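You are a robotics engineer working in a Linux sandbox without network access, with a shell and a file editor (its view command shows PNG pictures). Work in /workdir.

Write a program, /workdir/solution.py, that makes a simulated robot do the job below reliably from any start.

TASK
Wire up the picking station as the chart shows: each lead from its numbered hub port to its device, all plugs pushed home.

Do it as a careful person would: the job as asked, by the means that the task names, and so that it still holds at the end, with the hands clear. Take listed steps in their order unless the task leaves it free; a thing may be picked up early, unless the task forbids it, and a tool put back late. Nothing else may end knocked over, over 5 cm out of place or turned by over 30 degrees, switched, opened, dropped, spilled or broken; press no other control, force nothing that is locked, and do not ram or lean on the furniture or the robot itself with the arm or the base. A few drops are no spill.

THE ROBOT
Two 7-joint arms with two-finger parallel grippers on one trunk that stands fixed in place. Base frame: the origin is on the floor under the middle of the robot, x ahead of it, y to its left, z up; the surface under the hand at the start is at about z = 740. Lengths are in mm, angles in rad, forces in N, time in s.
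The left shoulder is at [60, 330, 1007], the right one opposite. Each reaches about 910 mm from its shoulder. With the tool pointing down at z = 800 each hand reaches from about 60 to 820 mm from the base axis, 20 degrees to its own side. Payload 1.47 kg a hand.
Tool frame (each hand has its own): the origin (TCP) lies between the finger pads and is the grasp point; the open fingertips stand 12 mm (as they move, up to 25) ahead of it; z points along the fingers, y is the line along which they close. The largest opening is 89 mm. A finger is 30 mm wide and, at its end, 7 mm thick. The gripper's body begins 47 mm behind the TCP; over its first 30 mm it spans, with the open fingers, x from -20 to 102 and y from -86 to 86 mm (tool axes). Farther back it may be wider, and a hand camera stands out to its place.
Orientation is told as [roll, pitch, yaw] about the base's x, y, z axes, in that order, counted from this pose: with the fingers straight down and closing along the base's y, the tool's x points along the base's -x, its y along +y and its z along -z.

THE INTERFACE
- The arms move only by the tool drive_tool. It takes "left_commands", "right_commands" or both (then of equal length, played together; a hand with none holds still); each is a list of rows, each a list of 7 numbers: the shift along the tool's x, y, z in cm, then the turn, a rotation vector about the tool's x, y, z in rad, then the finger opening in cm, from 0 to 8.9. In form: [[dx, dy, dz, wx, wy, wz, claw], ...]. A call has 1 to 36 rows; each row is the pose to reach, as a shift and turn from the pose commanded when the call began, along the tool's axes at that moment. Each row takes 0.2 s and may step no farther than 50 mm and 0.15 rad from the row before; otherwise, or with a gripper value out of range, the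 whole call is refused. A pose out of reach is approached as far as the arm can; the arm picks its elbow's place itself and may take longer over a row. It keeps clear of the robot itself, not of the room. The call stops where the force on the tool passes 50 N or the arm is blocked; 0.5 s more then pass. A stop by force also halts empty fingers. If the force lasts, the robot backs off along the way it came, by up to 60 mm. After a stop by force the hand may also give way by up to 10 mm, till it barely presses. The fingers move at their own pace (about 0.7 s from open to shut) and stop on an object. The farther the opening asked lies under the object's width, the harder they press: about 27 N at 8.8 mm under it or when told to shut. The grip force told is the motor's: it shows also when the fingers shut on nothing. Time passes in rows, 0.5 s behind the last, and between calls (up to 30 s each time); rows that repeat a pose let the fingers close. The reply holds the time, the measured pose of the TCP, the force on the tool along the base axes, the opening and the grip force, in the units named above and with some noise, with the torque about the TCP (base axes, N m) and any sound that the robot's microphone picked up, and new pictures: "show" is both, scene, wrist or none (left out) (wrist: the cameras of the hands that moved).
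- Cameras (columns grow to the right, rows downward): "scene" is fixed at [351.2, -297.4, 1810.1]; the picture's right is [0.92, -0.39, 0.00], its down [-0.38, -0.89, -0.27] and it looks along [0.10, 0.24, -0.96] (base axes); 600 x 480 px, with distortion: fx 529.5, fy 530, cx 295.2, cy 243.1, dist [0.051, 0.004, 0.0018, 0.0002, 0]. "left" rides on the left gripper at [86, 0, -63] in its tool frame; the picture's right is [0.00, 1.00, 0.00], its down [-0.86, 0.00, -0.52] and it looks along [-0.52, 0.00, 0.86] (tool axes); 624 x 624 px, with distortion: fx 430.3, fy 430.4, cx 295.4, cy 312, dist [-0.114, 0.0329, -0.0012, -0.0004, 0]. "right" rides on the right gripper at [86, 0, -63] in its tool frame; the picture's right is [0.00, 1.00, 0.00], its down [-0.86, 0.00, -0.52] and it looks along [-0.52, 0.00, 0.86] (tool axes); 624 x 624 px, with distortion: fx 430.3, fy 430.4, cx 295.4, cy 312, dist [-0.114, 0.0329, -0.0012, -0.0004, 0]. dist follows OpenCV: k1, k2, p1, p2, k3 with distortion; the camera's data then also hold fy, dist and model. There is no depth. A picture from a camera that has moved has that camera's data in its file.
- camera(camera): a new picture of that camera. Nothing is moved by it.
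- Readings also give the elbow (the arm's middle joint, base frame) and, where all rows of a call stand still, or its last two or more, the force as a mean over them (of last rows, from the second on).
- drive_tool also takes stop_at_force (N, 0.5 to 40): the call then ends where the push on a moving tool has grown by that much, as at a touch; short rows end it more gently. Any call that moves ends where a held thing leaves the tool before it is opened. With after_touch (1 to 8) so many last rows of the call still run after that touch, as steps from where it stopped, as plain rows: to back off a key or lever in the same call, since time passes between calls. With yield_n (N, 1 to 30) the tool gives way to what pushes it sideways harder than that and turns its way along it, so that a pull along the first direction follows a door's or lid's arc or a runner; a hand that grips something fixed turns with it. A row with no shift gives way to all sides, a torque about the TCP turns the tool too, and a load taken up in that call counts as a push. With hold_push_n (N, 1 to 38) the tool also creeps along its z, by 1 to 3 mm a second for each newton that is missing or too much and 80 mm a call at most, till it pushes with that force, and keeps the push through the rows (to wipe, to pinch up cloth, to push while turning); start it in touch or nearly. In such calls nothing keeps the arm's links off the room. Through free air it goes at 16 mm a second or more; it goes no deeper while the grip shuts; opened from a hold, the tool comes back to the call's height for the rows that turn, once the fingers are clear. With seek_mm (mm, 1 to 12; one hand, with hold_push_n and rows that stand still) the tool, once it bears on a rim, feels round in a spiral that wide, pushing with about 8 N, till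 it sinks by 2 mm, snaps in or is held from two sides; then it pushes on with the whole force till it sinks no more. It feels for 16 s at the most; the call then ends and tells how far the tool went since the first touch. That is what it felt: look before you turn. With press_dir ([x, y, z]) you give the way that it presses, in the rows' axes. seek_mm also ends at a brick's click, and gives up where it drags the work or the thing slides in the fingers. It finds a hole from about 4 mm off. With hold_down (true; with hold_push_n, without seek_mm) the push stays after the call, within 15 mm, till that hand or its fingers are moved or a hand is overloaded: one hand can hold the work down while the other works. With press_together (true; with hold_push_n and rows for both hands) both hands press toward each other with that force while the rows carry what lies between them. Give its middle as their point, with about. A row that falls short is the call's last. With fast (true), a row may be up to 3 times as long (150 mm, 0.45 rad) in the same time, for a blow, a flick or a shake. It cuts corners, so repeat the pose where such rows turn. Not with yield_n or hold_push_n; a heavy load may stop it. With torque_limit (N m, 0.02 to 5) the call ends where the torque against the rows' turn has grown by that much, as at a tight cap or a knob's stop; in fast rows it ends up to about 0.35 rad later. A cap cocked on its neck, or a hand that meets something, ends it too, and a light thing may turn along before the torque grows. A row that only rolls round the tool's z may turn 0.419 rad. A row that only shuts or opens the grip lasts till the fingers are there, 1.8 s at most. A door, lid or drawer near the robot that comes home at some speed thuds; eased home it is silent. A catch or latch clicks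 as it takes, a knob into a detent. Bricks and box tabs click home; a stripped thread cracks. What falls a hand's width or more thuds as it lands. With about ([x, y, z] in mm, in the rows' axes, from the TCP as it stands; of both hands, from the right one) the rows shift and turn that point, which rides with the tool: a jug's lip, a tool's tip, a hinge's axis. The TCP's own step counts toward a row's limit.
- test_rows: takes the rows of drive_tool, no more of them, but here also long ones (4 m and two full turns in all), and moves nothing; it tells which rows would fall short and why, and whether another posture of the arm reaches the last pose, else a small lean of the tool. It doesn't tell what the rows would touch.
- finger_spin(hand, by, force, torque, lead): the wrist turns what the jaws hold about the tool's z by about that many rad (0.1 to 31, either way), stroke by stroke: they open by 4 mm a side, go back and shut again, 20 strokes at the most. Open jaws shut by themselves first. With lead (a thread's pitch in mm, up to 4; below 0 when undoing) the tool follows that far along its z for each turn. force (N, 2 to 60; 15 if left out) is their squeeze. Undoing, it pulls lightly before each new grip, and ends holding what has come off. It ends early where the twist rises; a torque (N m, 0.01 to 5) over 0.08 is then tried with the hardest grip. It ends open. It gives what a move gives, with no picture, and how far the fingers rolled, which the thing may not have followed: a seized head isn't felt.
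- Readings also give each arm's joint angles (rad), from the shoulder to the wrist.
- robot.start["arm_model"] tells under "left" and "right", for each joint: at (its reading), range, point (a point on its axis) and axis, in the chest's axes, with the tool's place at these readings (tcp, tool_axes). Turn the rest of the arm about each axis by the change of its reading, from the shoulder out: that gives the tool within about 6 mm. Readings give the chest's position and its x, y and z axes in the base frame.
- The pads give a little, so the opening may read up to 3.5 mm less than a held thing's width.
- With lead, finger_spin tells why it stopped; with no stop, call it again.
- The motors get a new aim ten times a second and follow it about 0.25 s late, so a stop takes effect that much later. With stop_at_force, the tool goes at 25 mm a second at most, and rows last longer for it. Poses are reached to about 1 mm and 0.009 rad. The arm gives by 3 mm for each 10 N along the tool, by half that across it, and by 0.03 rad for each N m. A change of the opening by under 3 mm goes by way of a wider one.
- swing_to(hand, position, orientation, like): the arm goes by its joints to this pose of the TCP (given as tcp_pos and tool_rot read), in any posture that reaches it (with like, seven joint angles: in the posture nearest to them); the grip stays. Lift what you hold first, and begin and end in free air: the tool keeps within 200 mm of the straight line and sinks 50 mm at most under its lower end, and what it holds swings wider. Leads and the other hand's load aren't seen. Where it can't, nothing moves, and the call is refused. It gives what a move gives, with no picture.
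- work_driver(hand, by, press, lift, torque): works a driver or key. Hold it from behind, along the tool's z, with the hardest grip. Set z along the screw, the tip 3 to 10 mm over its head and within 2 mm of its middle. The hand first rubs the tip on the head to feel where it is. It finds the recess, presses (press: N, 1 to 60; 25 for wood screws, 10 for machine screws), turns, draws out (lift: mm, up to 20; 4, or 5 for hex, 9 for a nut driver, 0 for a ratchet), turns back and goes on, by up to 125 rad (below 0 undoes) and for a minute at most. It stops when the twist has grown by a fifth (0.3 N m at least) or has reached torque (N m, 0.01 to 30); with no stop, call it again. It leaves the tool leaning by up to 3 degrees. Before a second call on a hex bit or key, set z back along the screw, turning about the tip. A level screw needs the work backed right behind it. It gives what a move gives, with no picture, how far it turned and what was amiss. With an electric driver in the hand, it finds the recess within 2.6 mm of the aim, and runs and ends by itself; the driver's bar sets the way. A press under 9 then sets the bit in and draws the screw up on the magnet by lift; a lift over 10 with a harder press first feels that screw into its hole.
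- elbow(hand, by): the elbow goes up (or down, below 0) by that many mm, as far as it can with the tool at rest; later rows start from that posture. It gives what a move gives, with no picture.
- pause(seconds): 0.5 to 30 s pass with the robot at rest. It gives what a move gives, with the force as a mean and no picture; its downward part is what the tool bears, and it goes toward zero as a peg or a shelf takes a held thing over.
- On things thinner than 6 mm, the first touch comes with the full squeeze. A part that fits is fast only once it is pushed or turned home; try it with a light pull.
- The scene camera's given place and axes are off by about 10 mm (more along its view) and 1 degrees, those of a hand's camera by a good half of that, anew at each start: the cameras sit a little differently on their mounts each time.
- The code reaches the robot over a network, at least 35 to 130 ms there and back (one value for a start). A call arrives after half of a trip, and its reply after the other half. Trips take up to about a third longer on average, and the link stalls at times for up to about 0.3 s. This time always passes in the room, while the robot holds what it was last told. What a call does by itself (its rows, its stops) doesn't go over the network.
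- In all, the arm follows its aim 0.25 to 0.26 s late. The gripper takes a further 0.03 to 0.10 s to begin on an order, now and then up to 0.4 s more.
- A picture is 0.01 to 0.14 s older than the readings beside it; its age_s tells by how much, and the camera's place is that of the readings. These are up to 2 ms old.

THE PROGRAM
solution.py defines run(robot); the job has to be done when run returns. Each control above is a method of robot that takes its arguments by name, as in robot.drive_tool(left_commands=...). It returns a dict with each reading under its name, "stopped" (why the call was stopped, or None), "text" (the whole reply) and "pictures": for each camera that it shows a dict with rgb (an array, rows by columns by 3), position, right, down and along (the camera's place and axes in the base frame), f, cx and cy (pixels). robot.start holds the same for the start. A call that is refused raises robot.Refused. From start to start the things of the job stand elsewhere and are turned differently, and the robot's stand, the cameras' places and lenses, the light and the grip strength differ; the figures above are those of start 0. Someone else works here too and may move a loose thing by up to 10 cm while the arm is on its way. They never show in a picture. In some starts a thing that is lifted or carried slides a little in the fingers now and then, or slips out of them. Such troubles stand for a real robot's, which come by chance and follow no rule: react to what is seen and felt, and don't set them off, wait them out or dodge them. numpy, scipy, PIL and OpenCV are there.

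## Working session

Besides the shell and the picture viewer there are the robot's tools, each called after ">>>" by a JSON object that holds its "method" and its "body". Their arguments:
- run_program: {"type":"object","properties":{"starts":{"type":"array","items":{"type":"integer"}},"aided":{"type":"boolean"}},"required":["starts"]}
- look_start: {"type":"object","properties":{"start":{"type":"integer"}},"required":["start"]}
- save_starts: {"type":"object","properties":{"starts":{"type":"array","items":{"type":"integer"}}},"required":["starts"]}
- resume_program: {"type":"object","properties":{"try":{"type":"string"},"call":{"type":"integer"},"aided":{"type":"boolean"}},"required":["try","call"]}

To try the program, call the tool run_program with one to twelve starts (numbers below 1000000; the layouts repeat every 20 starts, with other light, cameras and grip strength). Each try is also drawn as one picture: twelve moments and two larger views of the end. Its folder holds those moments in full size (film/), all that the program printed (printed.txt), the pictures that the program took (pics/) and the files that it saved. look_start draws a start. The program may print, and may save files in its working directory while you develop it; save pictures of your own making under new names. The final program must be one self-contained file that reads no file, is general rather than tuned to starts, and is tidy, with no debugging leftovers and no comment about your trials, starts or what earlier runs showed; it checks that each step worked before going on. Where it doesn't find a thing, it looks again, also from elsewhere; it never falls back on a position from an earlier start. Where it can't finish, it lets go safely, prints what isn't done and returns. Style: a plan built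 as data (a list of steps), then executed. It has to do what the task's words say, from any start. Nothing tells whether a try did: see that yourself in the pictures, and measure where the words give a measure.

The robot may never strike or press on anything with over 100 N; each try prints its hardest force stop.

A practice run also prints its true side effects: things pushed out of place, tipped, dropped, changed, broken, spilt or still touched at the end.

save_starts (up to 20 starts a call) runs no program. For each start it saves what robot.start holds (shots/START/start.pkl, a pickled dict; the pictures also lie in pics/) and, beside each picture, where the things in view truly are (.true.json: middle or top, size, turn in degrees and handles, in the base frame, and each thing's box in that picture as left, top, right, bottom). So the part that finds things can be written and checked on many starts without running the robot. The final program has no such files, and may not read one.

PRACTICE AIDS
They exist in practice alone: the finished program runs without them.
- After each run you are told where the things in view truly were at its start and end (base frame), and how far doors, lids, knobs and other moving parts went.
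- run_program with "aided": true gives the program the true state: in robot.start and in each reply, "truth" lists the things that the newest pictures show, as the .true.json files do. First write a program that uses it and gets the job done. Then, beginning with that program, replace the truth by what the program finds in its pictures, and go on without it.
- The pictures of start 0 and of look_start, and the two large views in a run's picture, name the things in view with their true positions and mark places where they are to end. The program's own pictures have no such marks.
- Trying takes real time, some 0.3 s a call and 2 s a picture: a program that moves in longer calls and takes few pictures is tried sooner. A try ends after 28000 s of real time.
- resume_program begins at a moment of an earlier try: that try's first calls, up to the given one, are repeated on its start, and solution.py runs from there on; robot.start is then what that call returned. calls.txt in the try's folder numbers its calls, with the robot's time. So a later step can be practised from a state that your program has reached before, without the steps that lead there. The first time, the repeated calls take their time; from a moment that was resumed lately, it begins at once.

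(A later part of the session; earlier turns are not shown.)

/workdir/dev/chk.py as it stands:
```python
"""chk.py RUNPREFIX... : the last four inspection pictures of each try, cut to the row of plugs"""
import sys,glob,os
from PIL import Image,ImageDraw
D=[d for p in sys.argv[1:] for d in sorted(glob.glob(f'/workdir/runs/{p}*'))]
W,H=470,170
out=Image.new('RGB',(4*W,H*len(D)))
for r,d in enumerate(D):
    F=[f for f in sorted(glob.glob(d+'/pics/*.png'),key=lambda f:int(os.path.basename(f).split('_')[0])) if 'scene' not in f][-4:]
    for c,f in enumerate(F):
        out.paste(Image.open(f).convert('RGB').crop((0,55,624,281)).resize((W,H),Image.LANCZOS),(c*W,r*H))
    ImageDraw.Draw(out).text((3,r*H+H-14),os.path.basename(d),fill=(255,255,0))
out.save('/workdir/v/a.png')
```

>>> {"method": "run_program", "body": {"starts": [400,401,402,403,404,405,406,407,408,409]}}

```text
start 400: the program ran to its end; ended at 721 s after 246 calls; force stops 0; side effects: none; picture: runs/060_start400/film.png
truly, at the start (base frame, mm): blue lead middle [385.0, 320.0, 742.0]; blue plug middle [417.0, 203.0, 746.0], turned -154.0 degrees; blue plug middle [457.0, 223.0, 746.0], turned -154.0 degrees; red lead middle [603.0, 245.0, 742.0]; red plug middle [570.0, 129.0, 746.0], turned 175.0 degrees; red plug middle [614.0, 125.0, 746.0], turned 175.0 degrees; green lead middle [483.0, 78.0, 742.0]; green plug middle [397.0, -10.0, 746.0], turned 146.0 degrees; green plug middle [434.0, -34.0, 746.0], turned 146.0 degrees; orange lead middle [530.0, -128.0, 742.0]; orange plug middle [508.0, -29.0, 746.0], turned 7.0 degrees; orange plug middle [552.0, -23.0, 746.0], turned 7.0 degrees; white lead middle [416.0, -407.0, 742.0]; white plug middle [377.0, -290.0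, 746.0], turned 8.0 degrees; white plug middle [421.0, -284.0, 746.0], turned 8.0 degrees; yellow lead middle [584.0, -311.0, 742.0]
truly, at the end (base frame, mm): blue lead middle [551.0, 176.0, 769.0]; blue plug middle [630.0, 19.0, 785.0], turned -90.0 degrees; blue plug middle [630.0, 335.0, 785.0], turned -89.0 degrees; red lead middle [523.0, 163.0, 759.0]; red plug middle [631.0, 65.0, 785.0], turned -91.0 degrees; red plug middle [631.0, 245.0, 785.0], turned -90.0 degrees; green lead middle [521.0, 66.0, 763.0]; green plug middle [632.0, -27.0, 785.0], turned -90.0 degrees; green plug middle [632.0, 155.0, 785.0], turned -89.0 degrees; orange lead middle [528.0, -183.0, 760.0]; orange plug middle [631.0, -119.0, 785.0], turned -90.0 degrees; orange plug middle [631.0, -255.0, 785.0], turned -90.0 degrees; white lead middle [537.0, -209.0, 766.0]; white plug middle [633.0, -73.0, 785.0], turned -90.0 degrees; white plug middle [633.0, -345.0, 785.0], turned -90.0 degrees; yellow lead middle [538.0, -301.0, 762.0]

start 401: the program ran to its end; ended at 729 s after 251 calls; force stops 0; side effects: none; picture: runs/060_start401/film.png
truly, at the start (base frame, mm): blue lead middle [406.0, 312.0, 742.0]; blue plug middle [412.0, 192.0, 746.0], turned -167.0 degrees; blue plug middle [455.0, 202.0, 746.0], turned -167.0 degrees; red lead middle [522.0, 253.0, 742.0]; red plug middle [558.0, 138.0, 746.0], turned -152.0 degrees; red plug middle [596.0, 158.0, 746.0], turned -152.0 degrees; green lead middle [471.0, -48.0, 742.0]; green plug middle [425.0, -155.0, 746.0], turned 155.0 degrees; green plug middle [465.0, -173.0, 746.0], turned 155.0 degrees; orange lead middle [521.0, -113.0, 742.0]; orange plug middle [509.0, 9.0, 746.0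], turned -12.0 degrees; orange plug middle [552.0, 0.0, 746.0], turned -12.0 degrees; white lead middle [422.0, -364.0, 742.0]; white plug middle [371.0, -252.0, 746.0], turned 14.0 degrees; white plug middle [414.0, -241.0, 746.0], turned 14.0 degrees; yellow lead middle [558.0, -336.0, 742.0]
truly, at the end (base frame, mm): blue lead middle [550.0, 177.0, 771.0]; blue plug middle [630.0, 19.0, 785.0], turned -90.0 degrees; red lead middle [522.0, 155.0, 760.0]; red plug middle [631.0, 65.0, 785.0], turned -90.0 degrees; green lead middle [522.0, 57.0, 764.0]; green plug middle [632.0, -27.0, 785.0], turned -90.0 degrees; green plug middle [632.0, 155.0, 785.0], turned -90.0 degrees; orange lead middle [518.0, -195.0, 762.0]; orange plug middle [631.0, -119.0, 785.0], turned -90.0 degrees; orange plug middle [631.0, -255.0, 785.0], turned -90.0 degrees; white lead middle [536.0, -209.0, 768.0]; white plug middle [633.0, -73.0, 785.0], turned -90.0 degrees; white plug middle [633.0, -345.0, 785.0], turned -90.0 degrees; yellow lead middle [537.0, -301.0, 762.0]; yellow plug middle [631.0, -435.0, 785.0], turned -90.0 degrees

start 402: the program ran to its end; ended at 796 s after 282 calls; force stops 0; side effects: none; picture: runs/060_start402/film.png
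truly, at the start (base frame, mm): blue lead middle [384.0, 213.0, 742.0]; blue plug middle [333.0, 104.0, 746.0], turned 166.0 degrees; blue plug middle [375.0, 93.0, 746.0], turned 166.0 degrees; red lead middle [525.0, 328.0, 742.0]; red plug middle [522.0, 208.0, 746.0], turned -171.0 degrees; red plug middle [565.0, 215.0, 746.0], turned -171.0 degrees; green lead middle [321.0, -30.0, 742.0]; green plug middle [348.0, -149.0, 746.0], turned -157.0 degrees; green plug middle [389.0, -132.0, 746.0], turned -157.0 degrees; orange lead middle [510.0, -66.0, 742.0]; orange plug middle [516.0, 54.0, 746.0], turned -13.0 degrees; orange plug middle [559.0, 44.0, 746.0], turned -13.0 degrees; white lead middle [387.0, -421.0, 742.0]; white plug middle [347.0, -305.0, 746.0], turned 9.0 degrees; white plug middle [390.0, -298.0, 746.0], turned 9.0 degrees; yellow lead middle [547.0, -447.0, 742.0]
truly, at the end (base frame, mm): blue lead middle [500.0, 177.0, 772.0]; blue plug middle [580.0, 19.0, 785.0], turned -90.0 degrees; blue plug middle [580.0, 335.0, 785.0], turned -90.0 degrees; red lead middle [472.0, 156.0, 761.0]; red plug middle [581.0, 65.0, 785.0], turned -90.0 degrees; red plug middle [581.0, 245.0, 785.0], turned -90.0 degrees; green lead middle [471.0, 66.0, 764.0]; green plug middle [583.0, -26.0, 785.0], turned -90.0 degrees; green plug middle [582.0, 155.0, 785.0], turned -90.0 degrees; orange lead middle [467.0, -188.0, 762.0]; orange plug middle [581.0, -119.0, 785.0], turned -90.0 degrees; orange plug middle [581.0, -255.0, 785.0], turned -90.0 degrees; white lead middle [486.0, -208.0, 769.0]; white plug middle [583.0, -73.0, 785.0], turned -90.0 degrees; white plug middle [583.0, -345.0, 785.0], turned -90.0 degrees; yellow lead middle [488.0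, -299.0, 762.0]

start 403: the program ran to its end; ended at 719 s after 261 calls; force stops 0; side effects: none; picture: runs/060_start403/film.png
truly, at the start (base frame, mm): blue lead middle [436.0, 346.0, 744.0]; blue plug middle [364.0, 249.0, 747.0], turned 152.0 degrees; blue plug middle [405.0, 229.0, 746.0], turned 155.0 degrees; red lead middle [489.0, 405.0, 742.0]; red plug middle [499.0, 282.0, 746.0], turned -164.0 degrees; red plug middle [541.0, 299.0, 746.0], turned -163.0 degrees; green lead middle [360.0, 182.0, 742.0]; green plug middle [331.0, 63.0, 746.0], turned 177.0 degrees; green plug middle [375.0, 61.0, 746.0], turned 177.0 degrees; orange lead middle [504.0, 25.0, 742.0]; orange plug middle [534.0, 142.0, 746.0], turned -25.0 degrees; orange plug middle [574.0, 124.0, 746.0], turned -25.0 degrees; white lead middle [393.0, -187.0, 742.0]; white plug middle [346.0, -73.0, 746.0], turned 12.0 degrees; white plug middle [389.0, -63.0, 746.0], turned 12.0 degrees; yellow lead middle [430.0, -295.0, 743.0]
truly, at the end (base frame, mm): blue lead middle [500.0, 277.0, 771.0]; blue plug middle [580.0, 119.0, 785.0], turned -91.0 degrees; red lead middle [472.0, 254.0, 761.0]; red plug middle [581.0, 165.0, 785.0], turned -90.0 degrees; green lead middle [471.0, 166.0, 764.0]; green plug middle [583.0, 73.0, 785.0], turned -90.0 degrees; green plug middle [582.0, 255.0, 785.0], turned -90.0 degrees; orange lead middle [467.0, -88.0, 762.0]; orange plug middle [580.0, -19.0, 785.0], turned -90.0 degrees; white lead middle [486.0, -109.0, 769.0]; white plug middle [583.0, 27.0, 785.0], turned -90.0 degrees; white plug middle [583.0, -245.0, 785.0], turned -90.0 degrees; yellow lead middle [488.0, -200.0, 763.0]; yellow plug middle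 [581.0, -335.0, 785.0], turned -90.0 degrees; masking tape middle [585.0, -730.0, 752.0], turned -90.0 degrees

start 404: the program ran to its end; ended at 702 s after 243 calls; force stops 0; side effects: none; picture: runs/060_start404/film.png
truly, at the start (base frame, mm): blue lead middle [299.0, 337.0, 742.0]; blue plug middle [310.0, 217.0, 746.0], turned -164.0 degrees; blue plug middle [352.0, 228.0, 746.0], turned -164.0 degrees; red lead middle [446.0, 354.0, 742.0]; red plug middle [459.0, 234.0, 746.0], turned -163.0 degrees; red plug middle [501.0, 247.0, 746.0], turned -163.0 degrees; green lead middle [337.0, 86.0, 742.0]; green plug middle [284.0, -24.0, 746.0], turned 164.0 degrees; green plug middle [326.0, -36.0, 746.0], turned 164.0 degrees; orange lead middle [456.0, -99.0, 742.0]; orange plug middle [380.0, -6.0, 746.0], turned 29.0 degrees; orange plug middle [418.0, 15.0, 746.0], turned 29.0 degrees; white lead middle [367.0, -356.0, 742.0]; white plug middle [317.0, -243.0, 746.0], turned 14.0 degrees; white plug middle [360.0, -233.0, 746.0], turned 14.0 degrees; yellow lead middle [490.0, -306.0, 742.0]
truly, at the end (base frame, mm): blue lead middle [450.0, 226.0, 772.0]; blue plug middle [530.0, 69.0, 785.0], turned -90.0 degrees; blue plug middle [530.0, 385.0, 785.0], turned -89.0 degrees; red lead middle [422.0, 205.0, 761.0]; red plug middle [531.0, 115.0, 785.0], turned -90.0 degrees; red plug middle [531.0, 295.0, 785.0], turned -90.0 degrees; green lead middle [421.0, 115.0, 764.0]; green plug middle [533.0, 23.0, 785.0], turned -90.0 degrees; green plug middle [532.0, 205.0, 785.0], turned -90.0 degrees; orange lead middle [418.0, -140.0, 761.0]; orange plug middle [530.0, -69.0, 784.0], turned -90.0 degrees; orange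 plug middle [530.0, -205.0, 785.0], turned -90.0 degrees; white lead middle [436.0, -159.0, 768.0]; white plug middle [533.0, -23.0, 785.0], turned -90.0 degrees; white plug middle [533.0, -295.0, 785.0], turned -90.0 degrees; yellow lead middle [436.0, -251.0, 762.0]

start 405: the program ran to its end; ended at 789 s after 278 calls; force stops 0; side effects: none; picture: runs/060_start405/film.png
truly, at the start (base frame, mm): blue lead middle [365.0, 232.0, 743.0]; blue plug middle [318.0, 119.0, 746.0], turned 169.0 degrees; blue plug middle [361.0, 114.0, 746.0], turned 172.0 degrees; red lead middle [417.0, 298.0, 743.0]; red plug middle [435.0, 179.0, 747.0], turned -162.0 degrees; red plug middle [454.0, 186.0, 746.0], turned -170.0 degrees; green lead middle [323.0, 16.0, 742.0]; green plug middle [313.0, -105.0, 746.0], turned -178.0 degrees; green plug middle [344.0, -104.0, 746.0], turned 174.0 degrees; orange lead middle [422.0, -56.0, 742.0]; orange plug middle [460.0, 59.0, 746.0], turned -29.0 degrees; orange plug middle [498.0, 37.0, 746.0], turned -29.0 degrees; white lead middle [346.0, -362.0, 742.0]; white plug middle [293.0, -250.0, 746.0], turned 15.0 degrees; white plug middle [335.0, -239.0, 746.0], turned 15.0 degrees; yellow lead middle [505.0, -426.0, 742.0]
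truly, at the end (base frame, mm): blue lead middle [465.0, 177.0, 771.0]; blue plug middle [530.0, 19.0, 785.0], turned -90.0 degrees; blue plug middle [530.0, 335.0, 785.0], turned -90.0 degrees; red lead middle [462.0, 189.0, 760.0]; red plug middle [531.0, 65.0, 785.0], turned -91.0 degrees; red plug middle [531.0, 245.0, 785.0], turned -90.0 degrees; green lead middle [421.0, 63.0, 764.0]; green plug middle [533.0, -27.0, 785.0], turned -90.0 degrees; green plug middle [532.0, 155.0, 785.0], turned -90.0 degrees; orange lead middle [417.0, -186.0, 762.0]; orange plug middle [531.0, -119.0, 785.0], turned -90.0 degrees; white lead middle [436.0, -208.0, 769.0]; white plug middle [533.0, -73.0, 785.0], turned -90.0 degrees; white plug middle [533.0, -345.0, 785.0], turned -90.0 degrees; yellow lead middle [438.0, -300.0, 763.0]; yellow plug middle [531.0, -435.0, 785.0], turned -90.0 degrees

start 406: the program ran to its end; ended at 861 s after 314 calls; force stops 0; side effects: none; picture: runs/060_start406/film.png
truly, at the start (base frame, mm): blue lead middle [292.0, 169.0, 744.0]; blue plug middle [233.0, 60.0, 746.0], turned 158.0 degrees; blue plug middle [260.0, 60.0, 746.0], turned 153.0 degrees; red lead middle [353.0, 234.0, 743.0]; red plug middle [335.0, 115.0, 747.0], turned 180.0 degrees; red plug middle [372.0, 116.0, 746.0], turned 180.0 degrees; green lead middle [230.0, -113.0, 742.0]; green plug middle [249.0, -234.0, 746.0], turned -161.0 degrees; green plug middle [291.0, -220.0, 746.0], turned -161.0 degrees; orange lead middle [332.0, -197.0, 742.0]; orange plug middle [333.0, -74.0, 746.0], turned -26.0 degrees; orange plug middle [373.0, -93.0, 746.0], turned -26.0 degrees; white lead middle [312.0, -444.0, 742.0]; white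 plug middle [266.0, -329.0, 746.0], turned 11.0 degrees; white plug middle [310.0, -321.0, 746.0], turned 11.0 degrees; yellow lead middle [422.0, -388.0, 742.0]
truly, at the end (base frame, mm): blue lead middle [412.0, 121.0, 773.0]; blue plug middle [481.0, -31.0, 785.0], turned -90.0 degrees; blue plug middle [480.0, 285.0, 785.0], turned -89.0 degrees; red lead middle [402.0, 127.0, 763.0]; red plug middle [481.0, 15.0, 785.0], turned -91.0 degrees; red plug middle [481.0, 195.0, 785.0], turned -90.0 degrees; green lead middle [371.0, 17.0, 763.0]; green plug middle [483.0, -77.0, 785.0], turned -90.0 degrees; green plug middle [482.0, 105.0, 785.0], turned -90.0 degrees; orange lead middle [370.0, -253.0, 761.0]; orange plug middle [481.0, -169.0, 785.0], turned -90.0 degrees; orange plug middle [481.0, -305.0, 785.0], turned -90.0 degrees; white lead middle [386.0, -259.0, 768.0]; white plug middle [483.0, -123.0, 785.0], turned -90.0 degrees; white plug middle [483.0, -395.0, 785.0], turned -90.0 degrees; yellow lead middle [389.0, -356.0, 762.0]

start 407: the program ran to its end; ended at 739 s after 273 calls; force stops 0; side effects: none; picture: runs/060_start407/film.png
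truly, at the start (base frame, mm): blue lead middle [295.0, 205.0, 742.0]; blue plug middle [240.0, 97.0, 746.0], turned 164.0 degrees; blue plug middle [283.0, 85.0, 746.0], turned 164.0 degrees; red lead middle [454.0, 235.0, 742.0]; red plug middle [405.0, 127.0, 746.0], turned 162.0 degrees; red plug middle [447.0, 113.0, 746.0], turned 162.0 degrees; green lead middle [223.0, -67.0, 742.0]; green plug middle [235.0, -189.0, 746.0], turned -164.0 degrees; green plug middle [277.0, -177.0, 746.0], turned -165.0 degrees; orange lead middle [327.0, -131.0, 742.0]; orange plug middle [327.0, -11.0, 746.0], turned -10.0 degrees; orange plug middle [370.0, -18.0, 746.0], turned -10.0 degrees; white lead middle [296.0, -383.0, 742.0]; white plug middle [264.0, -264.0, 746.0], turned 4.0 degrees; white plug middle [308.0, -261.0, 746.0], turned 4.0 degrees; yellow lead middle [448.0, -414.0, 742.0]
truly, at the end (base frame, mm): blue lead middle [400.0, 127.0, 772.0]; blue plug middle [480.0, 285.0, 785.0], turned -90.0 degrees; red lead middle [372.0, 102.0, 761.0]; red plug middle [481.0, 15.0, 785.0], turned -90.0 degrees; red plug middle [481.0, 195.0, 785.0], turned -90.0 degrees; green lead middle [371.0, 15.0, 764.0]; green plug middle [482.0, 105.0, 785.0], turned -90.0 degrees; orange lead middle [368.0, -237.0, 762.0]; orange plug middle [481.0, -305.0, 785.0], turned -90.0 degrees; white lead middle [386.0, -259.0, 769.0]; white plug middle [483.0, -395.0, 785.0], turned -90.0 degrees; yellow lead middle [388.0, -348.0, 763.0]; yellow plug middle [481.0, -215.0, 785.0], turned -90.0 degrees; yellow plug middle [481.0, -485.0, 785.0], turned -90.0 degrees

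start 408: the program ran to its end; ended at 708 s after 231 calls; force stops 0; side effects: none; picture: runs/060_start408/film.png
truly, at the start (base frame, mm): blue lead middle [345.0, 163.0, 742.0]; blue plug middle [278.0, 63.0, 746.0], turned 157.0 degrees; blue plug middle [318.0, 45.0, 746.0], turned 157.0 degrees; red lead middle [493.0, 261.0, 742.0]; red plug middle [468.0, 143.0, 746.0], turned 179.0 degrees; red plug middle [512.0, 142.0, 746.0], turned 178.0 degrees; green lead middle [284.0, -83.0, 742.0]; green plug middle [331.0, -197.0, 746.0], turned -147.0 degrees; green plug middle [368.0, -173.0, 746.0], turned -147.0 degrees; orange lead middle [427.0, -74.0, 742.0]; orange plug middle [403.0, 44.0, 746.0], turned 1.0 degrees; orange plug middle [447.0, 45.0, 746.0], turned 1.0 degrees; white lead middle [349.0, -409.0, 742.0]; white plug middle [301.0, -295.0, 746.0], turned 12.0 degrees; white plug middle [344.0, -286.0, 746.0], turned 12.0 degrees; yellow lead middle [456.0, -380.0, 742.0]
truly, at the end (base frame, mm): blue lead middle [450.0, 127.0, 772.0]; blue plug middle [530.0, 285.0, 785.0], turned -90.0 degrees; red lead middle [422.0, 106.0, 761.0]; red plug middle [531.0, 195.0, 785.0], turned -90.0 degrees; green lead middle [421.0, 16.0, 764.0]; green plug middle [533.0, -77.0, 785.0], turned -90.0 degrees; green plug middle [532.0, 105.0, 785.0], turned -90.0 degrees; orange lead middle [418.0, -240.0, 762.0]; orange plug middle [531.0, -169.0, 785.0], turned -90.0 degrees; orange plug middle [531.0, -305.0, 785.0], turned -90.0 degrees; white lead middle [436.0, -259.0, 769.0]; white plug middle [533.0, -123.0, 785.0], turned -90.0 degrees; white plug middle [533.0, -395.0, 785.0], turned -90.0 degrees; yellow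 lead middle [438.0, -350.0, 763.0]; yellow plug middle [531.0, -215.0, 785.0], turned -90.0 degrees; yellow plug middle [531.0, -485.0, 785.0], turned -90.0 degrees

start 409: the program ran to its end; ended at 746 s after 270 calls; force stops 0; side effects: none; picture: runs/060_start409/film.png
truly, at the start (base frame, mm): blue lead middle [386.0, 271.0, 742.0]; blue plug middle [370.0, 151.0, 746.0], turned -177.0 degrees; blue plug middle [414.0, 154.0, 746.0], turned -177.0 degrees; red lead middle [559.0, 294.0, 742.0]; red plug middle [506.0, 190.0, 746.0], turned 155.0 degrees; red plug middle [546.0, 171.0, 746.0], turned 155.0 degrees; green lead middle [357.0, 38.0, 742.0]; green plug middle [316.0, -77.0, 746.0], turned 171.0 degrees; green plug middle [359.0, -84.0, 746.0], turned 171.0 degrees; orange lead middle [487.0, -185.0, 742.0]; orange plug middle [441.0, -74.0, 746.0], turned 12.0 degrees; orange plug middle [485.0, -65.0, 746.0], turned 12.0 degrees; white lead middle [357.0, -351.0, 742.0]; white plug middle [358.0, -228.0, 746.0], turned -11.0 degrees; white plug middle [401.0, -236.0, 746.0], turned -11.0 degrees; yellow lead middle [493.0, -434.0, 742.0]
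truly, at the end (base frame, mm): blue lead middle [500.0, 176.0, 772.0]; blue plug middle [580.0, 19.0, 785.0], turned -90.0 degrees; red lead middle [472.0, 149.0, 761.0]; red plug middle [581.0, 65.0, 785.0], turned -90.0 degrees; green lead middle [471.0, 65.0, 764.0]; green plug middle [582.0, -27.0, 785.0], turned -90.0 degrees; green plug middle [582.0, 155.0, 785.0], turned -90.0 degrees; orange lead middle [467.0, -187.0, 761.0]; orange plug middle [580.0, -119.0, 785.0], turned -90.0 degrees; white lead middle [486.0, -209.0, 769.0]; white plug middle [583.0, -73.0, 785.0], turned -90.0 degrees; yellow lead middle [488.0, -300.0, 763.0]; yellow plug middle [581.0, -165.0, 785.0], turned -90.0 degrees
```

```bash
cd /workdir/dev; md5sum ../solution.py final26.py; cat ../runs/060_start40*/printed.txt; python3 chk.py 060_start400 060_start401 060_start402 060_start403 060_start404; cp ../v/a.png ../v/b.png; python3 chk.py 060_start405 060_start406 060_start407 060_start408 060_start409
```

```text
c614658923e42a5ed1c24afe08dd7c98  ../solution.py
c614658923e42a5ed1c24afe08dd7c98  final26.py
```

View /workdir/v/b.png

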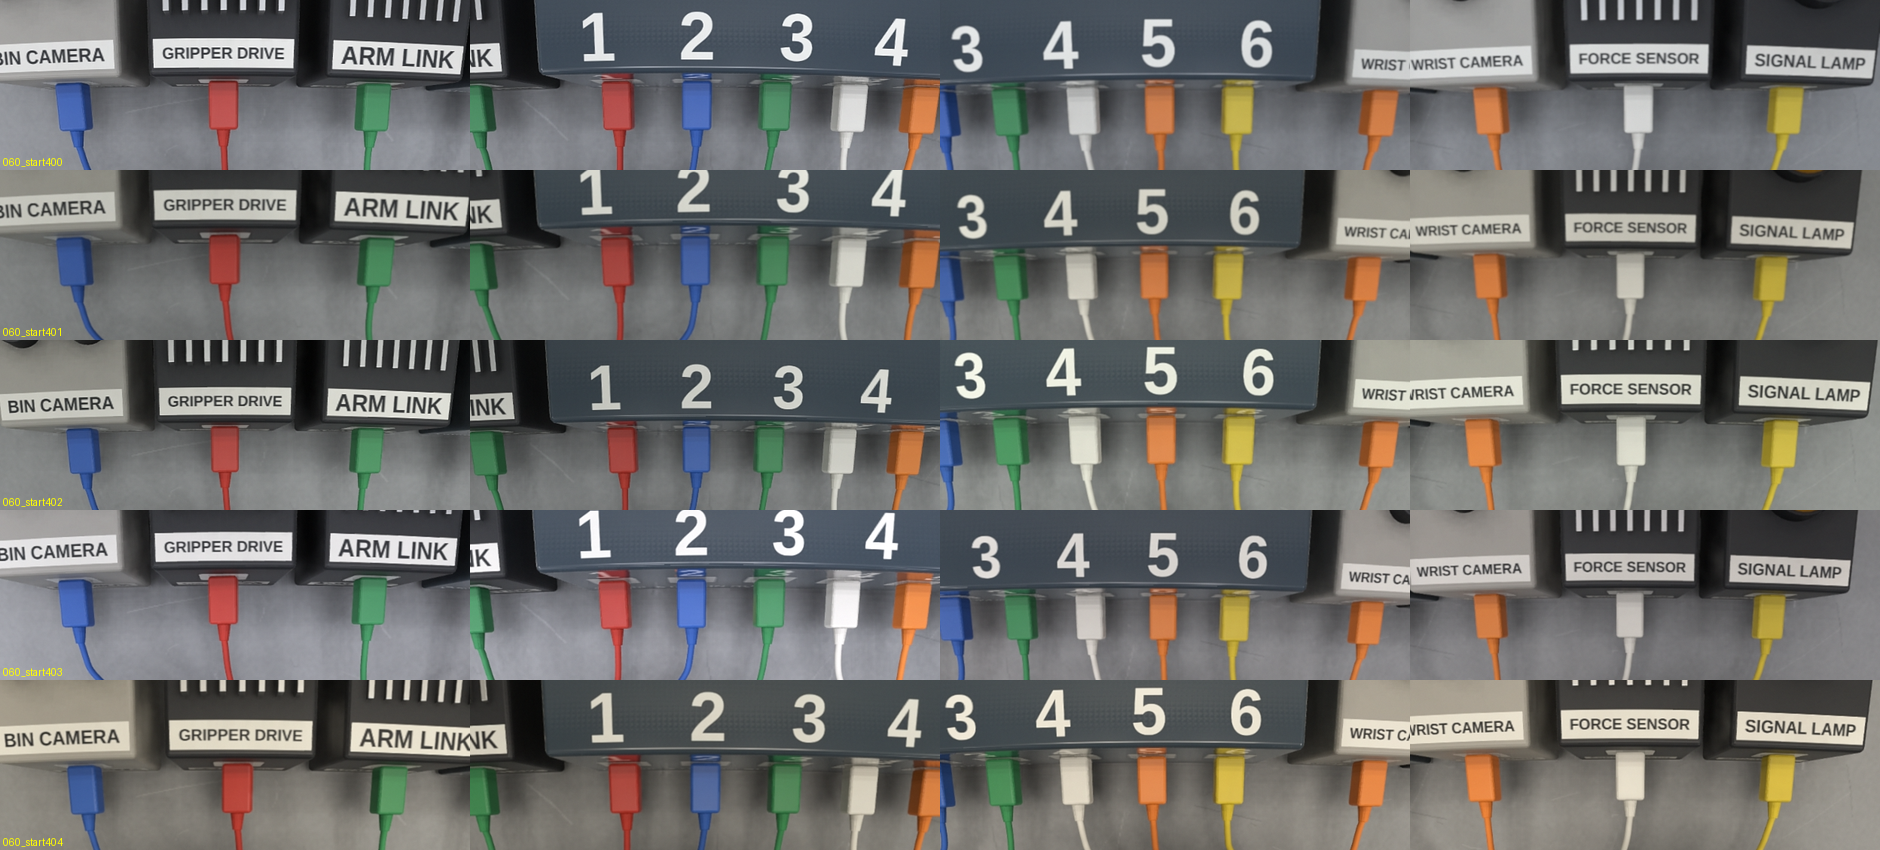

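View /workdir/v/a.png

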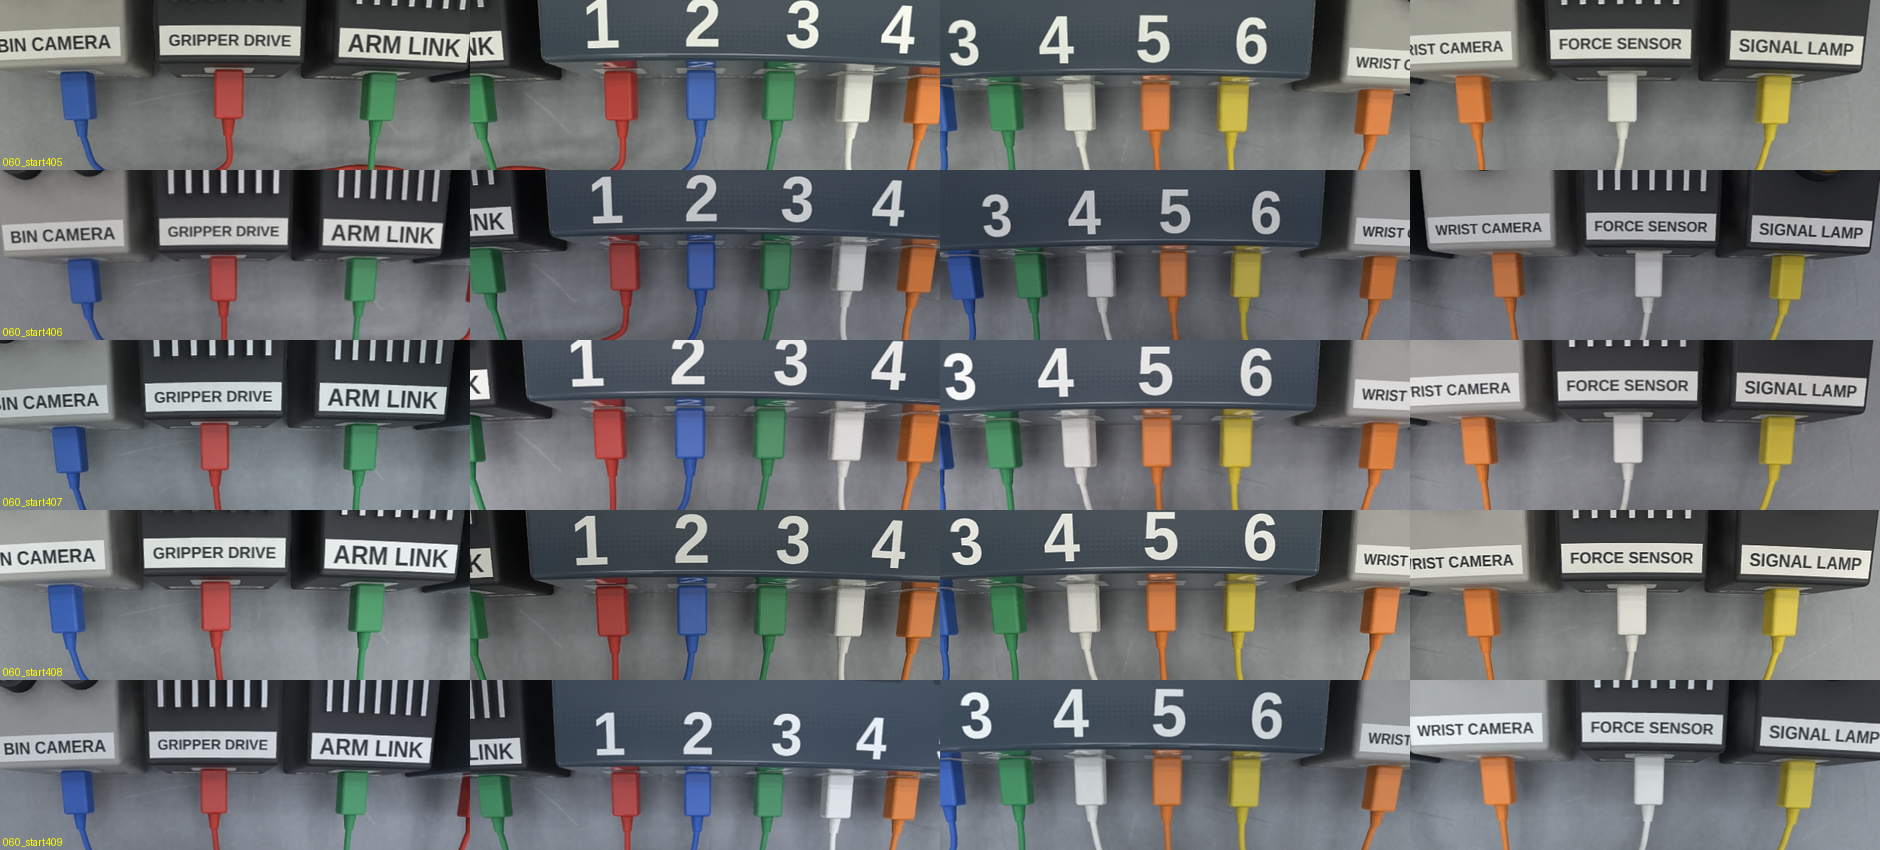

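>>> {"method": "run_program", "body": {"starts": [430,431,432,433,434,435,436,437,438,439]}}

```text
start 430: the program ran to its end; ended at 802 s after 284 calls; force stops 0; side effects: none; picture: runs/061_start430/film.png
truly, at the start (base frame, mm): blue lead middle [396.0, 282.0, 742.0]; blue plug middle [341.0, 175.0, 746.0], turned 163.0 degrees; blue plug middle [383.0, 162.0, 746.0], turned 163.0 degrees; red lead middle [515.0, 245.0, 742.0]; red plug middle [540.0, 127.0, 746.0], turned -158.0 degrees; red plug middle [580.0, 144.0, 746.0], turned -158.0 degrees; green lead middle [377.0, 55.0, 742.0]; green plug middle [347.0, -64.0, 746.0], turned 176.0 degrees; green plug middle [391.0, -67.0, 746.0], turned 176.0 degrees; orange lead middle [533.0, -97.0, 742.0]; orange plug middle [499.0, 19.0, 746.0], turned 6.0 degrees; orange plug middle [543.0, 23.0, 746.0], turned 6.0 degrees; white lead middle [376.0, -369.0, 742.0]; white plug middle [359.0, -247.0, 746.0], turned -2.0 degrees; white plug middle [403.0, -249.0, 746.0], turned -2.0 degrees; yellow lead middle [546.0, -303.0, 742.0]
truly, at the end (base frame, mm): blue lead middle [500.0, 227.0, 772.0]; blue plug middle [580.0, 69.0, 785.0], turned -90.0 degrees; blue plug middle [580.0, 385.0, 785.0], turned -90.0 degrees; red lead middle [471.0, 205.0, 762.0]; red plug middle [581.0, 115.0, 785.0], turned -90.0 degrees; red plug middle [581.0, 295.0, 785.0], turned -90.0 degrees; green lead middle [471.0, 116.0, 764.0]; green plug middle [582.0, 23.0, 785.0], turned -90.0 degrees; green plug middle [582.0, 205.0, 785.0], turned -90.0 degrees; orange lead middle [468.0, -138.0, 761.0]; orange plug middle [580.0, -69.0, 785.0], turned -90.0 degrees; orange plug middle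 [581.0, -205.0, 785.0], turned -90.0 degrees; white lead middle [486.0, -158.0, 769.0]; white plug middle [583.0, -23.0, 785.0], turned -90.0 degrees; white plug middle [583.0, -295.0, 785.0], turned -90.0 degrees; yellow lead middle [488.0, -249.0, 762.0]

start 431: the program ran to its end; ended at 781 s after 286 calls; force stops 0; side effects: none; picture: runs/061_start431/film.png
truly, at the start (base frame, mm): blue lead middle [320.0, 258.0, 742.0]; blue plug middle [337.0, 139.0, 746.0], turned -161.0 degrees; blue plug middle [379.0, 153.0, 746.0], turned -161.0 degrees; red lead middle [504.0, 272.0, 742.0]; red plug middle [492.0, 152.0, 746.0], turned -175.0 degrees; red plug middle [535.0, 156.0, 746.0], turned -175.0 degrees; green lead middle [359.0, 64.0, 753.0]; green plug middle [331.0, -52.0, 746.0], turned -169.0 degrees; green plug middle [374.0, -43.0, 746.0], turned -169.0 degrees; orange lead middle [544.0, -65.0, 742.0]; orange plug middle [497.0, 46.0, 746.0], turned 12.0 degrees; orange plug middle [540.0, 56.0, 746.0], turned 12.0 degrees; white lead middle [296.0, -294.0, 741.0]; white plug middle [339.0, -178.0, 746.0], turned -31.0 degrees; white plug middle [376.0, -200.0, 746.0], turned -31.0 degrees; yellow lead middle [480.0, -412.0, 742.0]
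truly, at the end (base frame, mm): blue lead middle [500.0, 177.0, 772.0]; blue plug middle [581.0, 19.0, 785.0], turned -90.0 degrees; blue plug middle [580.0, 335.0, 785.0], turned -90.0 degrees; red lead middle [472.0, 155.0, 761.0]; red plug middle [581.0, 65.0, 785.0], turned -90.0 degrees; red plug middle [581.0, 245.0, 785.0], turned -90.0 degrees; green lead middle [474.0, 77.0, 772.0]; green plug middle [582.0, -27.0, 785.0], turned -90.0 degrees; green plug middle [582.0, 155.0, 785.0], turned -90.0 degrees; orange lead middle [467.0, -187.0, 762.0]; orange plug middle [580.0, -119.0, 785.0], turned -90.0 degrees; orange plug middle [580.0, -255.0, 785.0], turned -90.0 degrees; white lead middle [486.0, -209.0, 769.0]; white plug middle [583.0, -73.0, 785.0], turned -90.0 degrees; white plug middle [583.0, -345.0, 785.0], turned -90.0 degrees; yellow lead middle [488.0, -300.0, 763.0]

start 432: the program ran to its end; ended at 829 s after 289 calls; force stops 0; side effects: none; picture: runs/061_start432/film.png
truly, at the start (base frame, mm): blue lead middle [376.0, 194.0, 742.0]; blue plug middle [285.0, 114.0, 746.0], turned 144.0 degrees; blue plug middle [320.0, 87.0, 746.0], turned 142.0 degrees; red lead middle [389.0, 269.0, 745.0]; red plug middle [425.0, 151.0, 747.0], turned -152.0 degrees; red plug middle [476.0, 183.0, 747.0], turned -146.0 degrees; green lead middle [378.0, -100.0, 742.0]; green plug middle [322.0, -211.0, 746.0], turned 169.0 degrees; green plug middle [378.0, -224.0, 747.0], turned 167.0 degrees; orange lead middle [402.0, -118.0, 743.0]; orange plug middle [421.0, 2.0, 747.0], turned -20.0 degrees; orange plug middle [461.0, -14.0, 746.0], turned -23.0 degrees; white lead middle [281.0, -418.0, 742.0]; white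 plug middle [296.0, -296.0, 746.0], turned -17.0 degrees; white plug middle [338.0, -309.0, 746.0], turned -17.0 degrees; yellow lead middle [422.0, -425.0, 742.0]
truly, at the end (base frame, mm): blue lead middle [462.0, 128.0, 766.0]; blue plug middle [531.0, -31.0, 785.0], turned -90.0 degrees; blue plug middle [530.0, 285.0, 785.0], turned -90.0 degrees; red lead middle [433.0, 116.0, 759.0]; red plug middle [530.0, 16.0, 785.0], turned -92.0 degrees; red plug middle [531.0, 195.0, 785.0], turned -90.0 degrees; green lead middle [442.0, 19.0, 774.0]; green plug middle [532.0, 105.0, 785.0], turned -90.0 degrees; green plug middle [532.0, -77.0, 785.0], turned -90.0 degrees; orange lead middle [424.0, -211.0, 761.0]; orange plug middle [530.0, -169.0, 785.0], turned -90.0 degrees; orange plug middle [531.0, -305.0, 785.0], turned -90.0 degrees; white lead middle [436.0, -259.0, 767.0]; white plug middle [533.0, -123.0, 785.0], turned -90.0 degrees; white plug middle [533.0, -395.0, 785.0], turned -90.0 degrees; yellow lead middle [438.0, -350.0, 762.0]

start 433: the program ran to its end; ended at 793 s after 285 calls; force stops 0; side effects: none; picture: runs/061_start433/film.png
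truly, at the start (base frame, mm): blue lead middle [344.0, 272.0, 742.0]; blue plug middle [303.0, 159.0, 746.0], turned 171.0 degrees; blue plug middle [347.0, 152.0, 746.0], turned 171.0 degrees; red lead middle [499.0, 260.0, 742.0]; red plug middle [475.0, 141.0, 746.0], turned 179.0 degrees; red plug middle [519.0, 141.0, 746.0], turned 179.0 degrees; green lead middle [309.0, 32.0, 742.0]; green plug middle [273.0, -85.0, 746.0], turned 173.0 degrees; green plug middle [317.0, -91.0, 746.0], turned 173.0 degrees; orange lead middle [462.0, -144.0, 742.0]; orange plug middle [468.0, -24.0, 746.0], turned -14.0 degrees; orange plug middle [511.0, -34.0, 746.0], turned -13.0 degrees; white lead middle [282.0, -377.0, 742.0]; white plug middle [313.0, -258.0, 746.0], turned -25.0 degrees; white plug middle [353.0, -277.0, 746.0], turned -25.0 degrees; yellow lead middle [503.0, -313.0, 742.0]
truly, at the end (base frame, mm): blue lead middle [450.0, 177.0, 772.0]; blue plug middle [530.0, 19.0, 785.0], turned -90.0 degrees; blue plug middle [530.0, 335.0, 785.0], turned -90.0 degrees; red lead middle [422.0, 155.0, 761.0]; red plug middle [531.0, 65.0, 785.0], turned -90.0 degrees; red plug middle [531.0, 245.0, 785.0], turned -90.0 degrees; green lead middle [421.0, 65.0, 764.0]; green plug middle [532.0, -27.0, 785.0], turned -90.0 degrees; green plug middle [532.0, 155.0, 785.0], turned -90.0 degrees; orange lead middle [417.0, -187.0, 762.0]; orange plug middle [531.0, -119.0, 785.0], turned -90.0 degrees; orange plug middle [531.0, -255.0, 785.0], turned -90.0 degrees; white lead middle [436.0, -208.0, 769.0]; white plug middle [533.0, -73.0, 785.0], turned -90.0 degrees; white plug middle [533.0, -345.0, 785.0], turned -90.0 degrees; yellow lead middle [438.0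, -299.0, 763.0]

start 434: the program ran to its end; ended at 682 s after 237 calls; force stops 0; side effects: none; picture: runs/061_start434/film.png
truly, at the start (base frame, mm): blue lead middle [341.0, 364.0, 742.0]; blue plug middle [293.0, 253.0, 746.0], turned 167.0 degrees; blue plug middle [335.0, 243.0, 746.0], turned 167.0 degrees; red lead middle [446.0, 287.0, 742.0]; red plug middle [411.0, 171.0, 746.0], turned 174.0 degrees; red plug middle [454.0, 167.0, 746.0], turned 174.0 degrees; green lead middle [315.0, 43.0, 742.0]; green plug middle [279.0, -74.0, 746.0], turned 173.0 degrees; green plug middle [323.0, -79.0, 746.0], turned 173.0 degrees; orange lead middle [397.0, -124.0, 742.0]; orange plug middle [364.0, -9.0, 746.0], turned 6.0 degrees; orange plug middle [407.0, -4.0, 746.0], turned 6.0 degrees; white lead middle [283.0, -331.0, 742.0]; white plug middle [260.0, -210.0, 746.0], turned 0.0 degrees; white plug middle [304.0, -210.0, 746.0], turned 0.0 degrees; yellow lead middle [481.0, -365.0, 742.0]
truly, at the end (base frame, mm): blue lead middle [450.0, 227.0, 772.0]; blue plug middle [530.0, 69.0, 785.0], turned -90.0 degrees; blue plug middle [530.0, 385.0, 785.0], turned -90.0 degrees; red lead middle [422.0, 206.0, 762.0]; red plug middle [531.0, 115.0, 785.0], turned -90.0 degrees; red plug middle [531.0, 295.0, 785.0], turned -90.0 degrees; green lead middle [421.0, 116.0, 764.0]; green plug middle [532.0, 23.0, 785.0], turned -90.0 degrees; green plug middle [532.0, 205.0, 785.0], turned -90.0 degrees; orange lead middle [417.0, -137.0, 761.0]; orange plug middle [531.0, -69.0, 785.0], turned -90.0 degrees; orange plug middle [531.0, -205.0, 785.0], turned -90.0 degrees; white lead middle [436.0, -159.0, 769.0];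 white plug middle [533.0, -23.0, 785.0], turned -90.0 degrees; white plug middle [533.0, -295.0, 785.0], turned -90.0 degrees; yellow lead middle [437.0, -250.0, 762.0]

start 435: the program ran to its end; ended at 663 s after 229 calls; force stops 0; side effects: none; picture: runs/061_start435/film.png
truly, at the start (base frame, mm): blue lead middle [407.0, 239.0, 742.0]; blue plug middle [369.0, 125.0, 746.0], turned 172.0 degrees; blue plug middle [413.0, 119.0, 746.0], turned 172.0 degrees; red lead middle [518.0, 211.0, 742.0]; red plug middle [536.0, 91.0, 746.0], turned -161.0 degrees; red plug middle [578.0, 106.0, 746.0], turned -161.0 degrees; green lead middle [444.0, 23.0, 742.0]; green plug middle [376.0, -79.0, 746.0], turned 157.0 degrees; green plug middle [417.0, -97.0, 746.0], turned 157.0 degrees; orange lead middle [515.0, -166.0, 742.0]; orange plug middle [539.0, -45.0, 746.0], turned -37.0 degrees; orange plug middle [574.0, -72.0, 746.0], turned -37.0 degrees; white lead middle [475.0, -342.0, 742.0]; white plug middle [423.0, -230.0, 746.0], turned 15.0 degrees; white plug middle [466.0, -219.0, 746.0], turned 14.0 degrees; yellow lead middle [501.0, -452.0, 743.0]
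truly, at the end (base frame, mm): blue lead middle [550.0, 126.0, 771.0]; blue plug middle [630.0, 285.0, 785.0], turned -90.0 degrees; red lead middle [522.0, 107.0, 761.0]; red plug middle [631.0, 195.0, 785.0], turned -90.0 degrees; green lead middle [521.0, 17.0, 764.0]; green plug middle [632.0, 105.0, 785.0], turned -90.0 degrees; orange lead middle [520.0, -253.0, 762.0]; orange plug middle [631.0, -169.0, 785.0], turned -90.0 degrees; orange plug middle [631.0, -305.0, 785.0], turned -90.0 degrees; white lead middle [536.0, -259.0, 768.0]; white plug middle [633.0, -123.0, 785.0], turned -90.0 degrees; white plug middle [633.0, -395.0, 785.0], turned -90.0 degrees; yellow lead middle [538.0, -350.0, 763.0]; yellow plug middle [631.0, -215.0, 785.0], turned -90.0 degrees; yellow plug middle [631.0, -485.0, 785.0], turned -90.0 degrees

start 436: the program ran to its end; ended at 745 s after 264 calls; force stops 0; side effects: none; picture: runs/061_start436/film.png
truly, at the start (base frame, mm): blue lead middle [375.0, 207.0, 742.0]; blue plug middle [338.0, 92.0, 746.0], turned 173.0 degrees; blue plug middle [381.0, 86.0, 746.0], turned 173.0 degrees; red lead middle [417.0, 317.0, 742.0]; red plug middle [457.0, 203.0, 746.0], turned -150.0 degrees; red plug middle [495.0, 225.0, 746.0], turned -150.0 degrees; green lead middle [402.0, 17.0, 742.0]; green plug middle [424.0, -77.0, 746.0], turned 174.0 degrees; green plug middle [468.0, -82.0, 746.0], turned 174.0 degrees; orange lead middle [510.0, -95.0, 742.0]; orange plug middle [480.0, 22.0, 746.0], turned 4.0 degrees; orange plug middle [524.0, 25.0, 746.0], turned 4.0 degrees; white lead middle [337.0, -314.0, 742.0]; white plug middle [338.0, -191.0, 746.0], turned -11.0 degrees; white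 plug middle [381.0, -199.0, 746.0], turned -11.0 degrees; yellow lead middle [526.0, -405.0, 742.0]
truly, at the end (base frame, mm): blue lead middle [500.0, 177.0, 772.0]; blue plug middle [581.0, 19.0, 785.0], turned -90.0 degrees; blue plug middle [580.0, 335.0, 785.0], turned -90.0 degrees; red lead middle [472.0, 155.0, 761.0]; red plug middle [581.0, 65.0, 785.0], turned -90.0 degrees; red plug middle [581.0, 245.0, 785.0], turned -90.0 degrees; green lead middle [475.0, 48.0, 764.0]; green plug middle [582.0, -27.0, 785.0], turned -90.0 degrees; green plug middle [582.0, 155.0, 785.0], turned -90.0 degrees; orange lead middle [467.0, -187.0, 761.0]; orange plug middle [581.0, -119.0, 785.0], turned -90.0 degrees; orange plug middle [580.0, -255.0, 784.0], turned -91.0 degrees; white lead middle [486.0, -208.0, 768.0]; white plug middle [583.0, -73.0, 785.0], turned -90.0 degrees; white plug middle [583.0, -345.0, 785.0], turned -90.0 degrees; yellow lead middle [488.0, -300.0, 763.0]

start 437: the program ran to its end; ended at 788 s after 274 calls; force stops 0; side effects: none; picture: runs/061_start437/film.png
truly, at the start (base frame, mm): blue lead middle [392.0, 313.0, 742.0]; blue plug middle [360.0, 196.0, 746.0], turned 175.0 degrees; blue plug middle [403.0, 193.0, 746.0], turned 175.0 degrees; red lead middle [456.0, 235.0, 742.0]; red plug middle [399.0, 126.0, 746.0], turned 168.0 degrees; red plug middle [442.0, 117.0, 746.0], turned 168.0 degrees; green lead middle [341.0, 41.0, 742.0]; green plug middle [340.0, -82.0, 746.0], turned -170.0 degrees; green plug middle [383.0, -74.0, 746.0], turned -170.0 degrees; orange lead middle [489.0, 10.0, 742.0]; orange plug middle [481.0, 130.0, 746.0], turned -7.0 degrees; orange plug middle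 [525.0, 125.0, 746.0], turned -7.0 degrees; white lead middle [334.0, -423.0, 742.0]; white plug middle [338.0, -300.0, 746.0], turned -12.0 degrees; white plug middle [381.0, -309.0, 746.0], turned -12.0 degrees; yellow lead middle [556.0, -372.0, 742.0]
truly, at the end (base frame, mm): blue lead middle [500.0, 177.0, 772.0]; blue plug middle [580.0, 19.0, 785.0], turned -90.0 degrees; blue plug middle [580.0, 335.0, 785.0], turned -90.0 degrees; red lead middle [472.0, 160.0, 761.0]; red plug middle [581.0, 65.0, 785.0], turned -90.0 degrees; red plug middle [581.0, 245.0, 785.0], turned -90.0 degrees; green lead middle [471.0, 66.0, 764.0]; green plug middle [582.0, -27.0, 785.0], turned -90.0 degrees; green plug middle [582.0, 155.0, 785.0], turned -90.0 degrees; orange lead middle [468.0, -187.0, 762.0]; orange plug middle [581.0, -119.0, 785.0], turned -90.0 degrees; orange plug middle [581.0, -255.0, 785.0], turned -90.0 degrees; white lead middle [486.0, -208.0, 769.0]; white plug middle [583.0, -73.0, 785.0], turned -90.0 degrees; white plug middle [583.0, -345.0, 785.0], turned -90.0 degrees; yellow lead middle [488.0, -298.0, 762.0]

start 438: the program ran to its end; ended at 773 s after 292 calls; force stops 0; side effects: none; picture: runs/061_start438/film.png
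truly, at the start (base frame, mm): blue lead middle [360.0, 263.0, 742.0]; blue plug middle [336.0, 144.0, 746.0], turned 179.0 degrees; blue plug middle [380.0, 144.0, 746.0], turned 179.0 degrees; red lead middle [558.0, 286.0, 742.0]; red plug middle [501.0, 184.0, 746.0], turned 152.0 degrees; red plug middle [540.0, 164.0, 746.0], turned 152.0 degrees; green lead middle [356.0, -43.0, 742.0]; green plug middle [379.0, -163.0, 746.0], turned -159.0 degrees; green plug middle [420.0, -148.0, 746.0], turned -159.0 degrees; orange lead middle [460.0, -45.0, 742.0]; orange plug middle [461.0, 76.0, 746.0], turned -11.0 degrees; orange plug middle [504.0, 67.0, 746.0], turned -11.0 degrees; white lead middle [443.0, -513.0, 742.0]; white plug middle [381.0, -407.0, 746.0], turned 20.0 degrees; white plug middle [422.0, -392.0, 746.0], turned 20.0 degrees; yellow lead middle [453.0, -434.0, 745.0]
truly, at the end (base frame, mm): blue lead middle [500.0, 127.0, 772.0]; blue plug middle [580.0, 285.0, 785.0], turned -90.0 degrees; red lead middle [472.0, 99.0, 762.0]; red plug middle [581.0, 15.0, 785.0], turned -90.0 degrees; red plug middle [581.0, 195.0, 785.0], turned -90.0 degrees; green lead middle [471.0, 16.0, 764.0]; green plug middle [582.0, -77.0, 785.0], turned -90.0 degrees; green plug middle [582.0, 105.0, 785.0], turned -90.0 degrees; orange lead middle [468.0, -239.0, 762.0]; orange plug middle [581.0, -169.0, 785.0], turned -90.0 degrees; orange plug middle [581.0, -305.0, 785.0], turned -90.0 degrees; white lead middle [486.0, -259.0, 769.0]; white plug middle [583.0, -123.0, 785.0], turned -90.0 degrees; white plug middle [583.0, -395.0, 785.0], turned -90.0 degrees; yellow lead middle [488.0, -352.0, 763.0]; yellow plug middle [581.0, -215.0, 785.0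], turned -90.0 degrees

start 439: the program ran to its end; ended at 720 s after 260 calls; force stops 0; side effects: none; picture: runs/061_start439/film.png
truly, at the start (base frame, mm): blue lead middle [312.0, 251.0, 742.0]; blue plug middle [314.0, 130.0, 746.0], turned -169.0 degrees; blue plug middle [357.0, 139.0, 746.0], turned -169.0 degrees; red lead middle [379.0, 157.0, 743.0]; red plug middle [404.0, 36.0, 746.0], turned -144.0 degrees; red plug middle [439.0, 62.0, 746.0], turned -144.0 degrees; green lead middle [332.0, -117.0, 742.0]; green plug middle [308.0, -237.0, 746.0], turned 179.0 degrees; green plug middle [352.0, -238.0, 746.0], turned 179.0 degrees; orange lead middle [407.0, -167.0, 742.0]; orange plug middle [408.0, -45.0, 746.0], turned -15.0 degrees; orange plug middle [451.0, -57.0, 746.0], turned -15.0 degrees; white lead middle [348.0, -465.0, 742.0]; white plug middle [318.0, -346.0, 746.0], turned 4.0 degrees; white plug middle [362.0, -342.0, 746.0], turned 4.0 degrees; yellow lead middle [518.0, -397.0, 742.0]
truly, at the end (base frame, mm): blue lead middle [450.0, 77.0, 772.0]; blue plug middle [530.0, -81.0, 785.0], turned -90.0 degrees; blue plug middle [530.0, 235.0, 785.0], turned -90.0 degrees; red lead middle [424.0, 66.0, 762.0]; red plug middle [531.0, -35.0, 785.0], turned -90.0 degrees; red plug middle [531.0, 145.0, 785.0], turned -90.0 degrees; green lead middle [421.0, -34.0, 764.0]; green plug middle [532.0, -127.0, 785.0], turned -90.0 degrees; green plug middle [532.0, 55.0, 785.0], turned -90.0 degrees; orange lead middle [418.0, -292.0, 762.0]; orange plug middle [531.0, -219.0, 785.0], turned -90.0 degrees; orange plug middle [530.0, -355.0, 785.0], turned -90.0 degrees; white lead middle [436.0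, -309.0, 769.0]; white plug middle [533.0, -173.0, 785.0], turned -90.0 degrees; white plug middle [533.0, -445.0, 785.0], turned -90.0 degrees; yellow lead middle [438.0, -397.0, 763.0]
```

```bash
cd /workdir/dev; md5sum ../solution.py final26.py ../runs/061_start439/solution.py; wc -c ../runs/06[01]_start*/printed.txt | tail -1; python3 chk.py 061_start430 061_start431 061_start432 061_start433 061_start434; cp ../v/a.png ../v/b.png; python3 chk.py 061_start435 061_start436 061_start437 061_start438 061_start439
```

```text
c614658923e42a5ed1c24afe08dd7c98  ../solution.py
c614658923e42a5ed1c24afe08dd7c98  final26.py
c614658923e42a5ed1c24afe08dd7c98  ../runs/061_start439/solution.py
0 total
```

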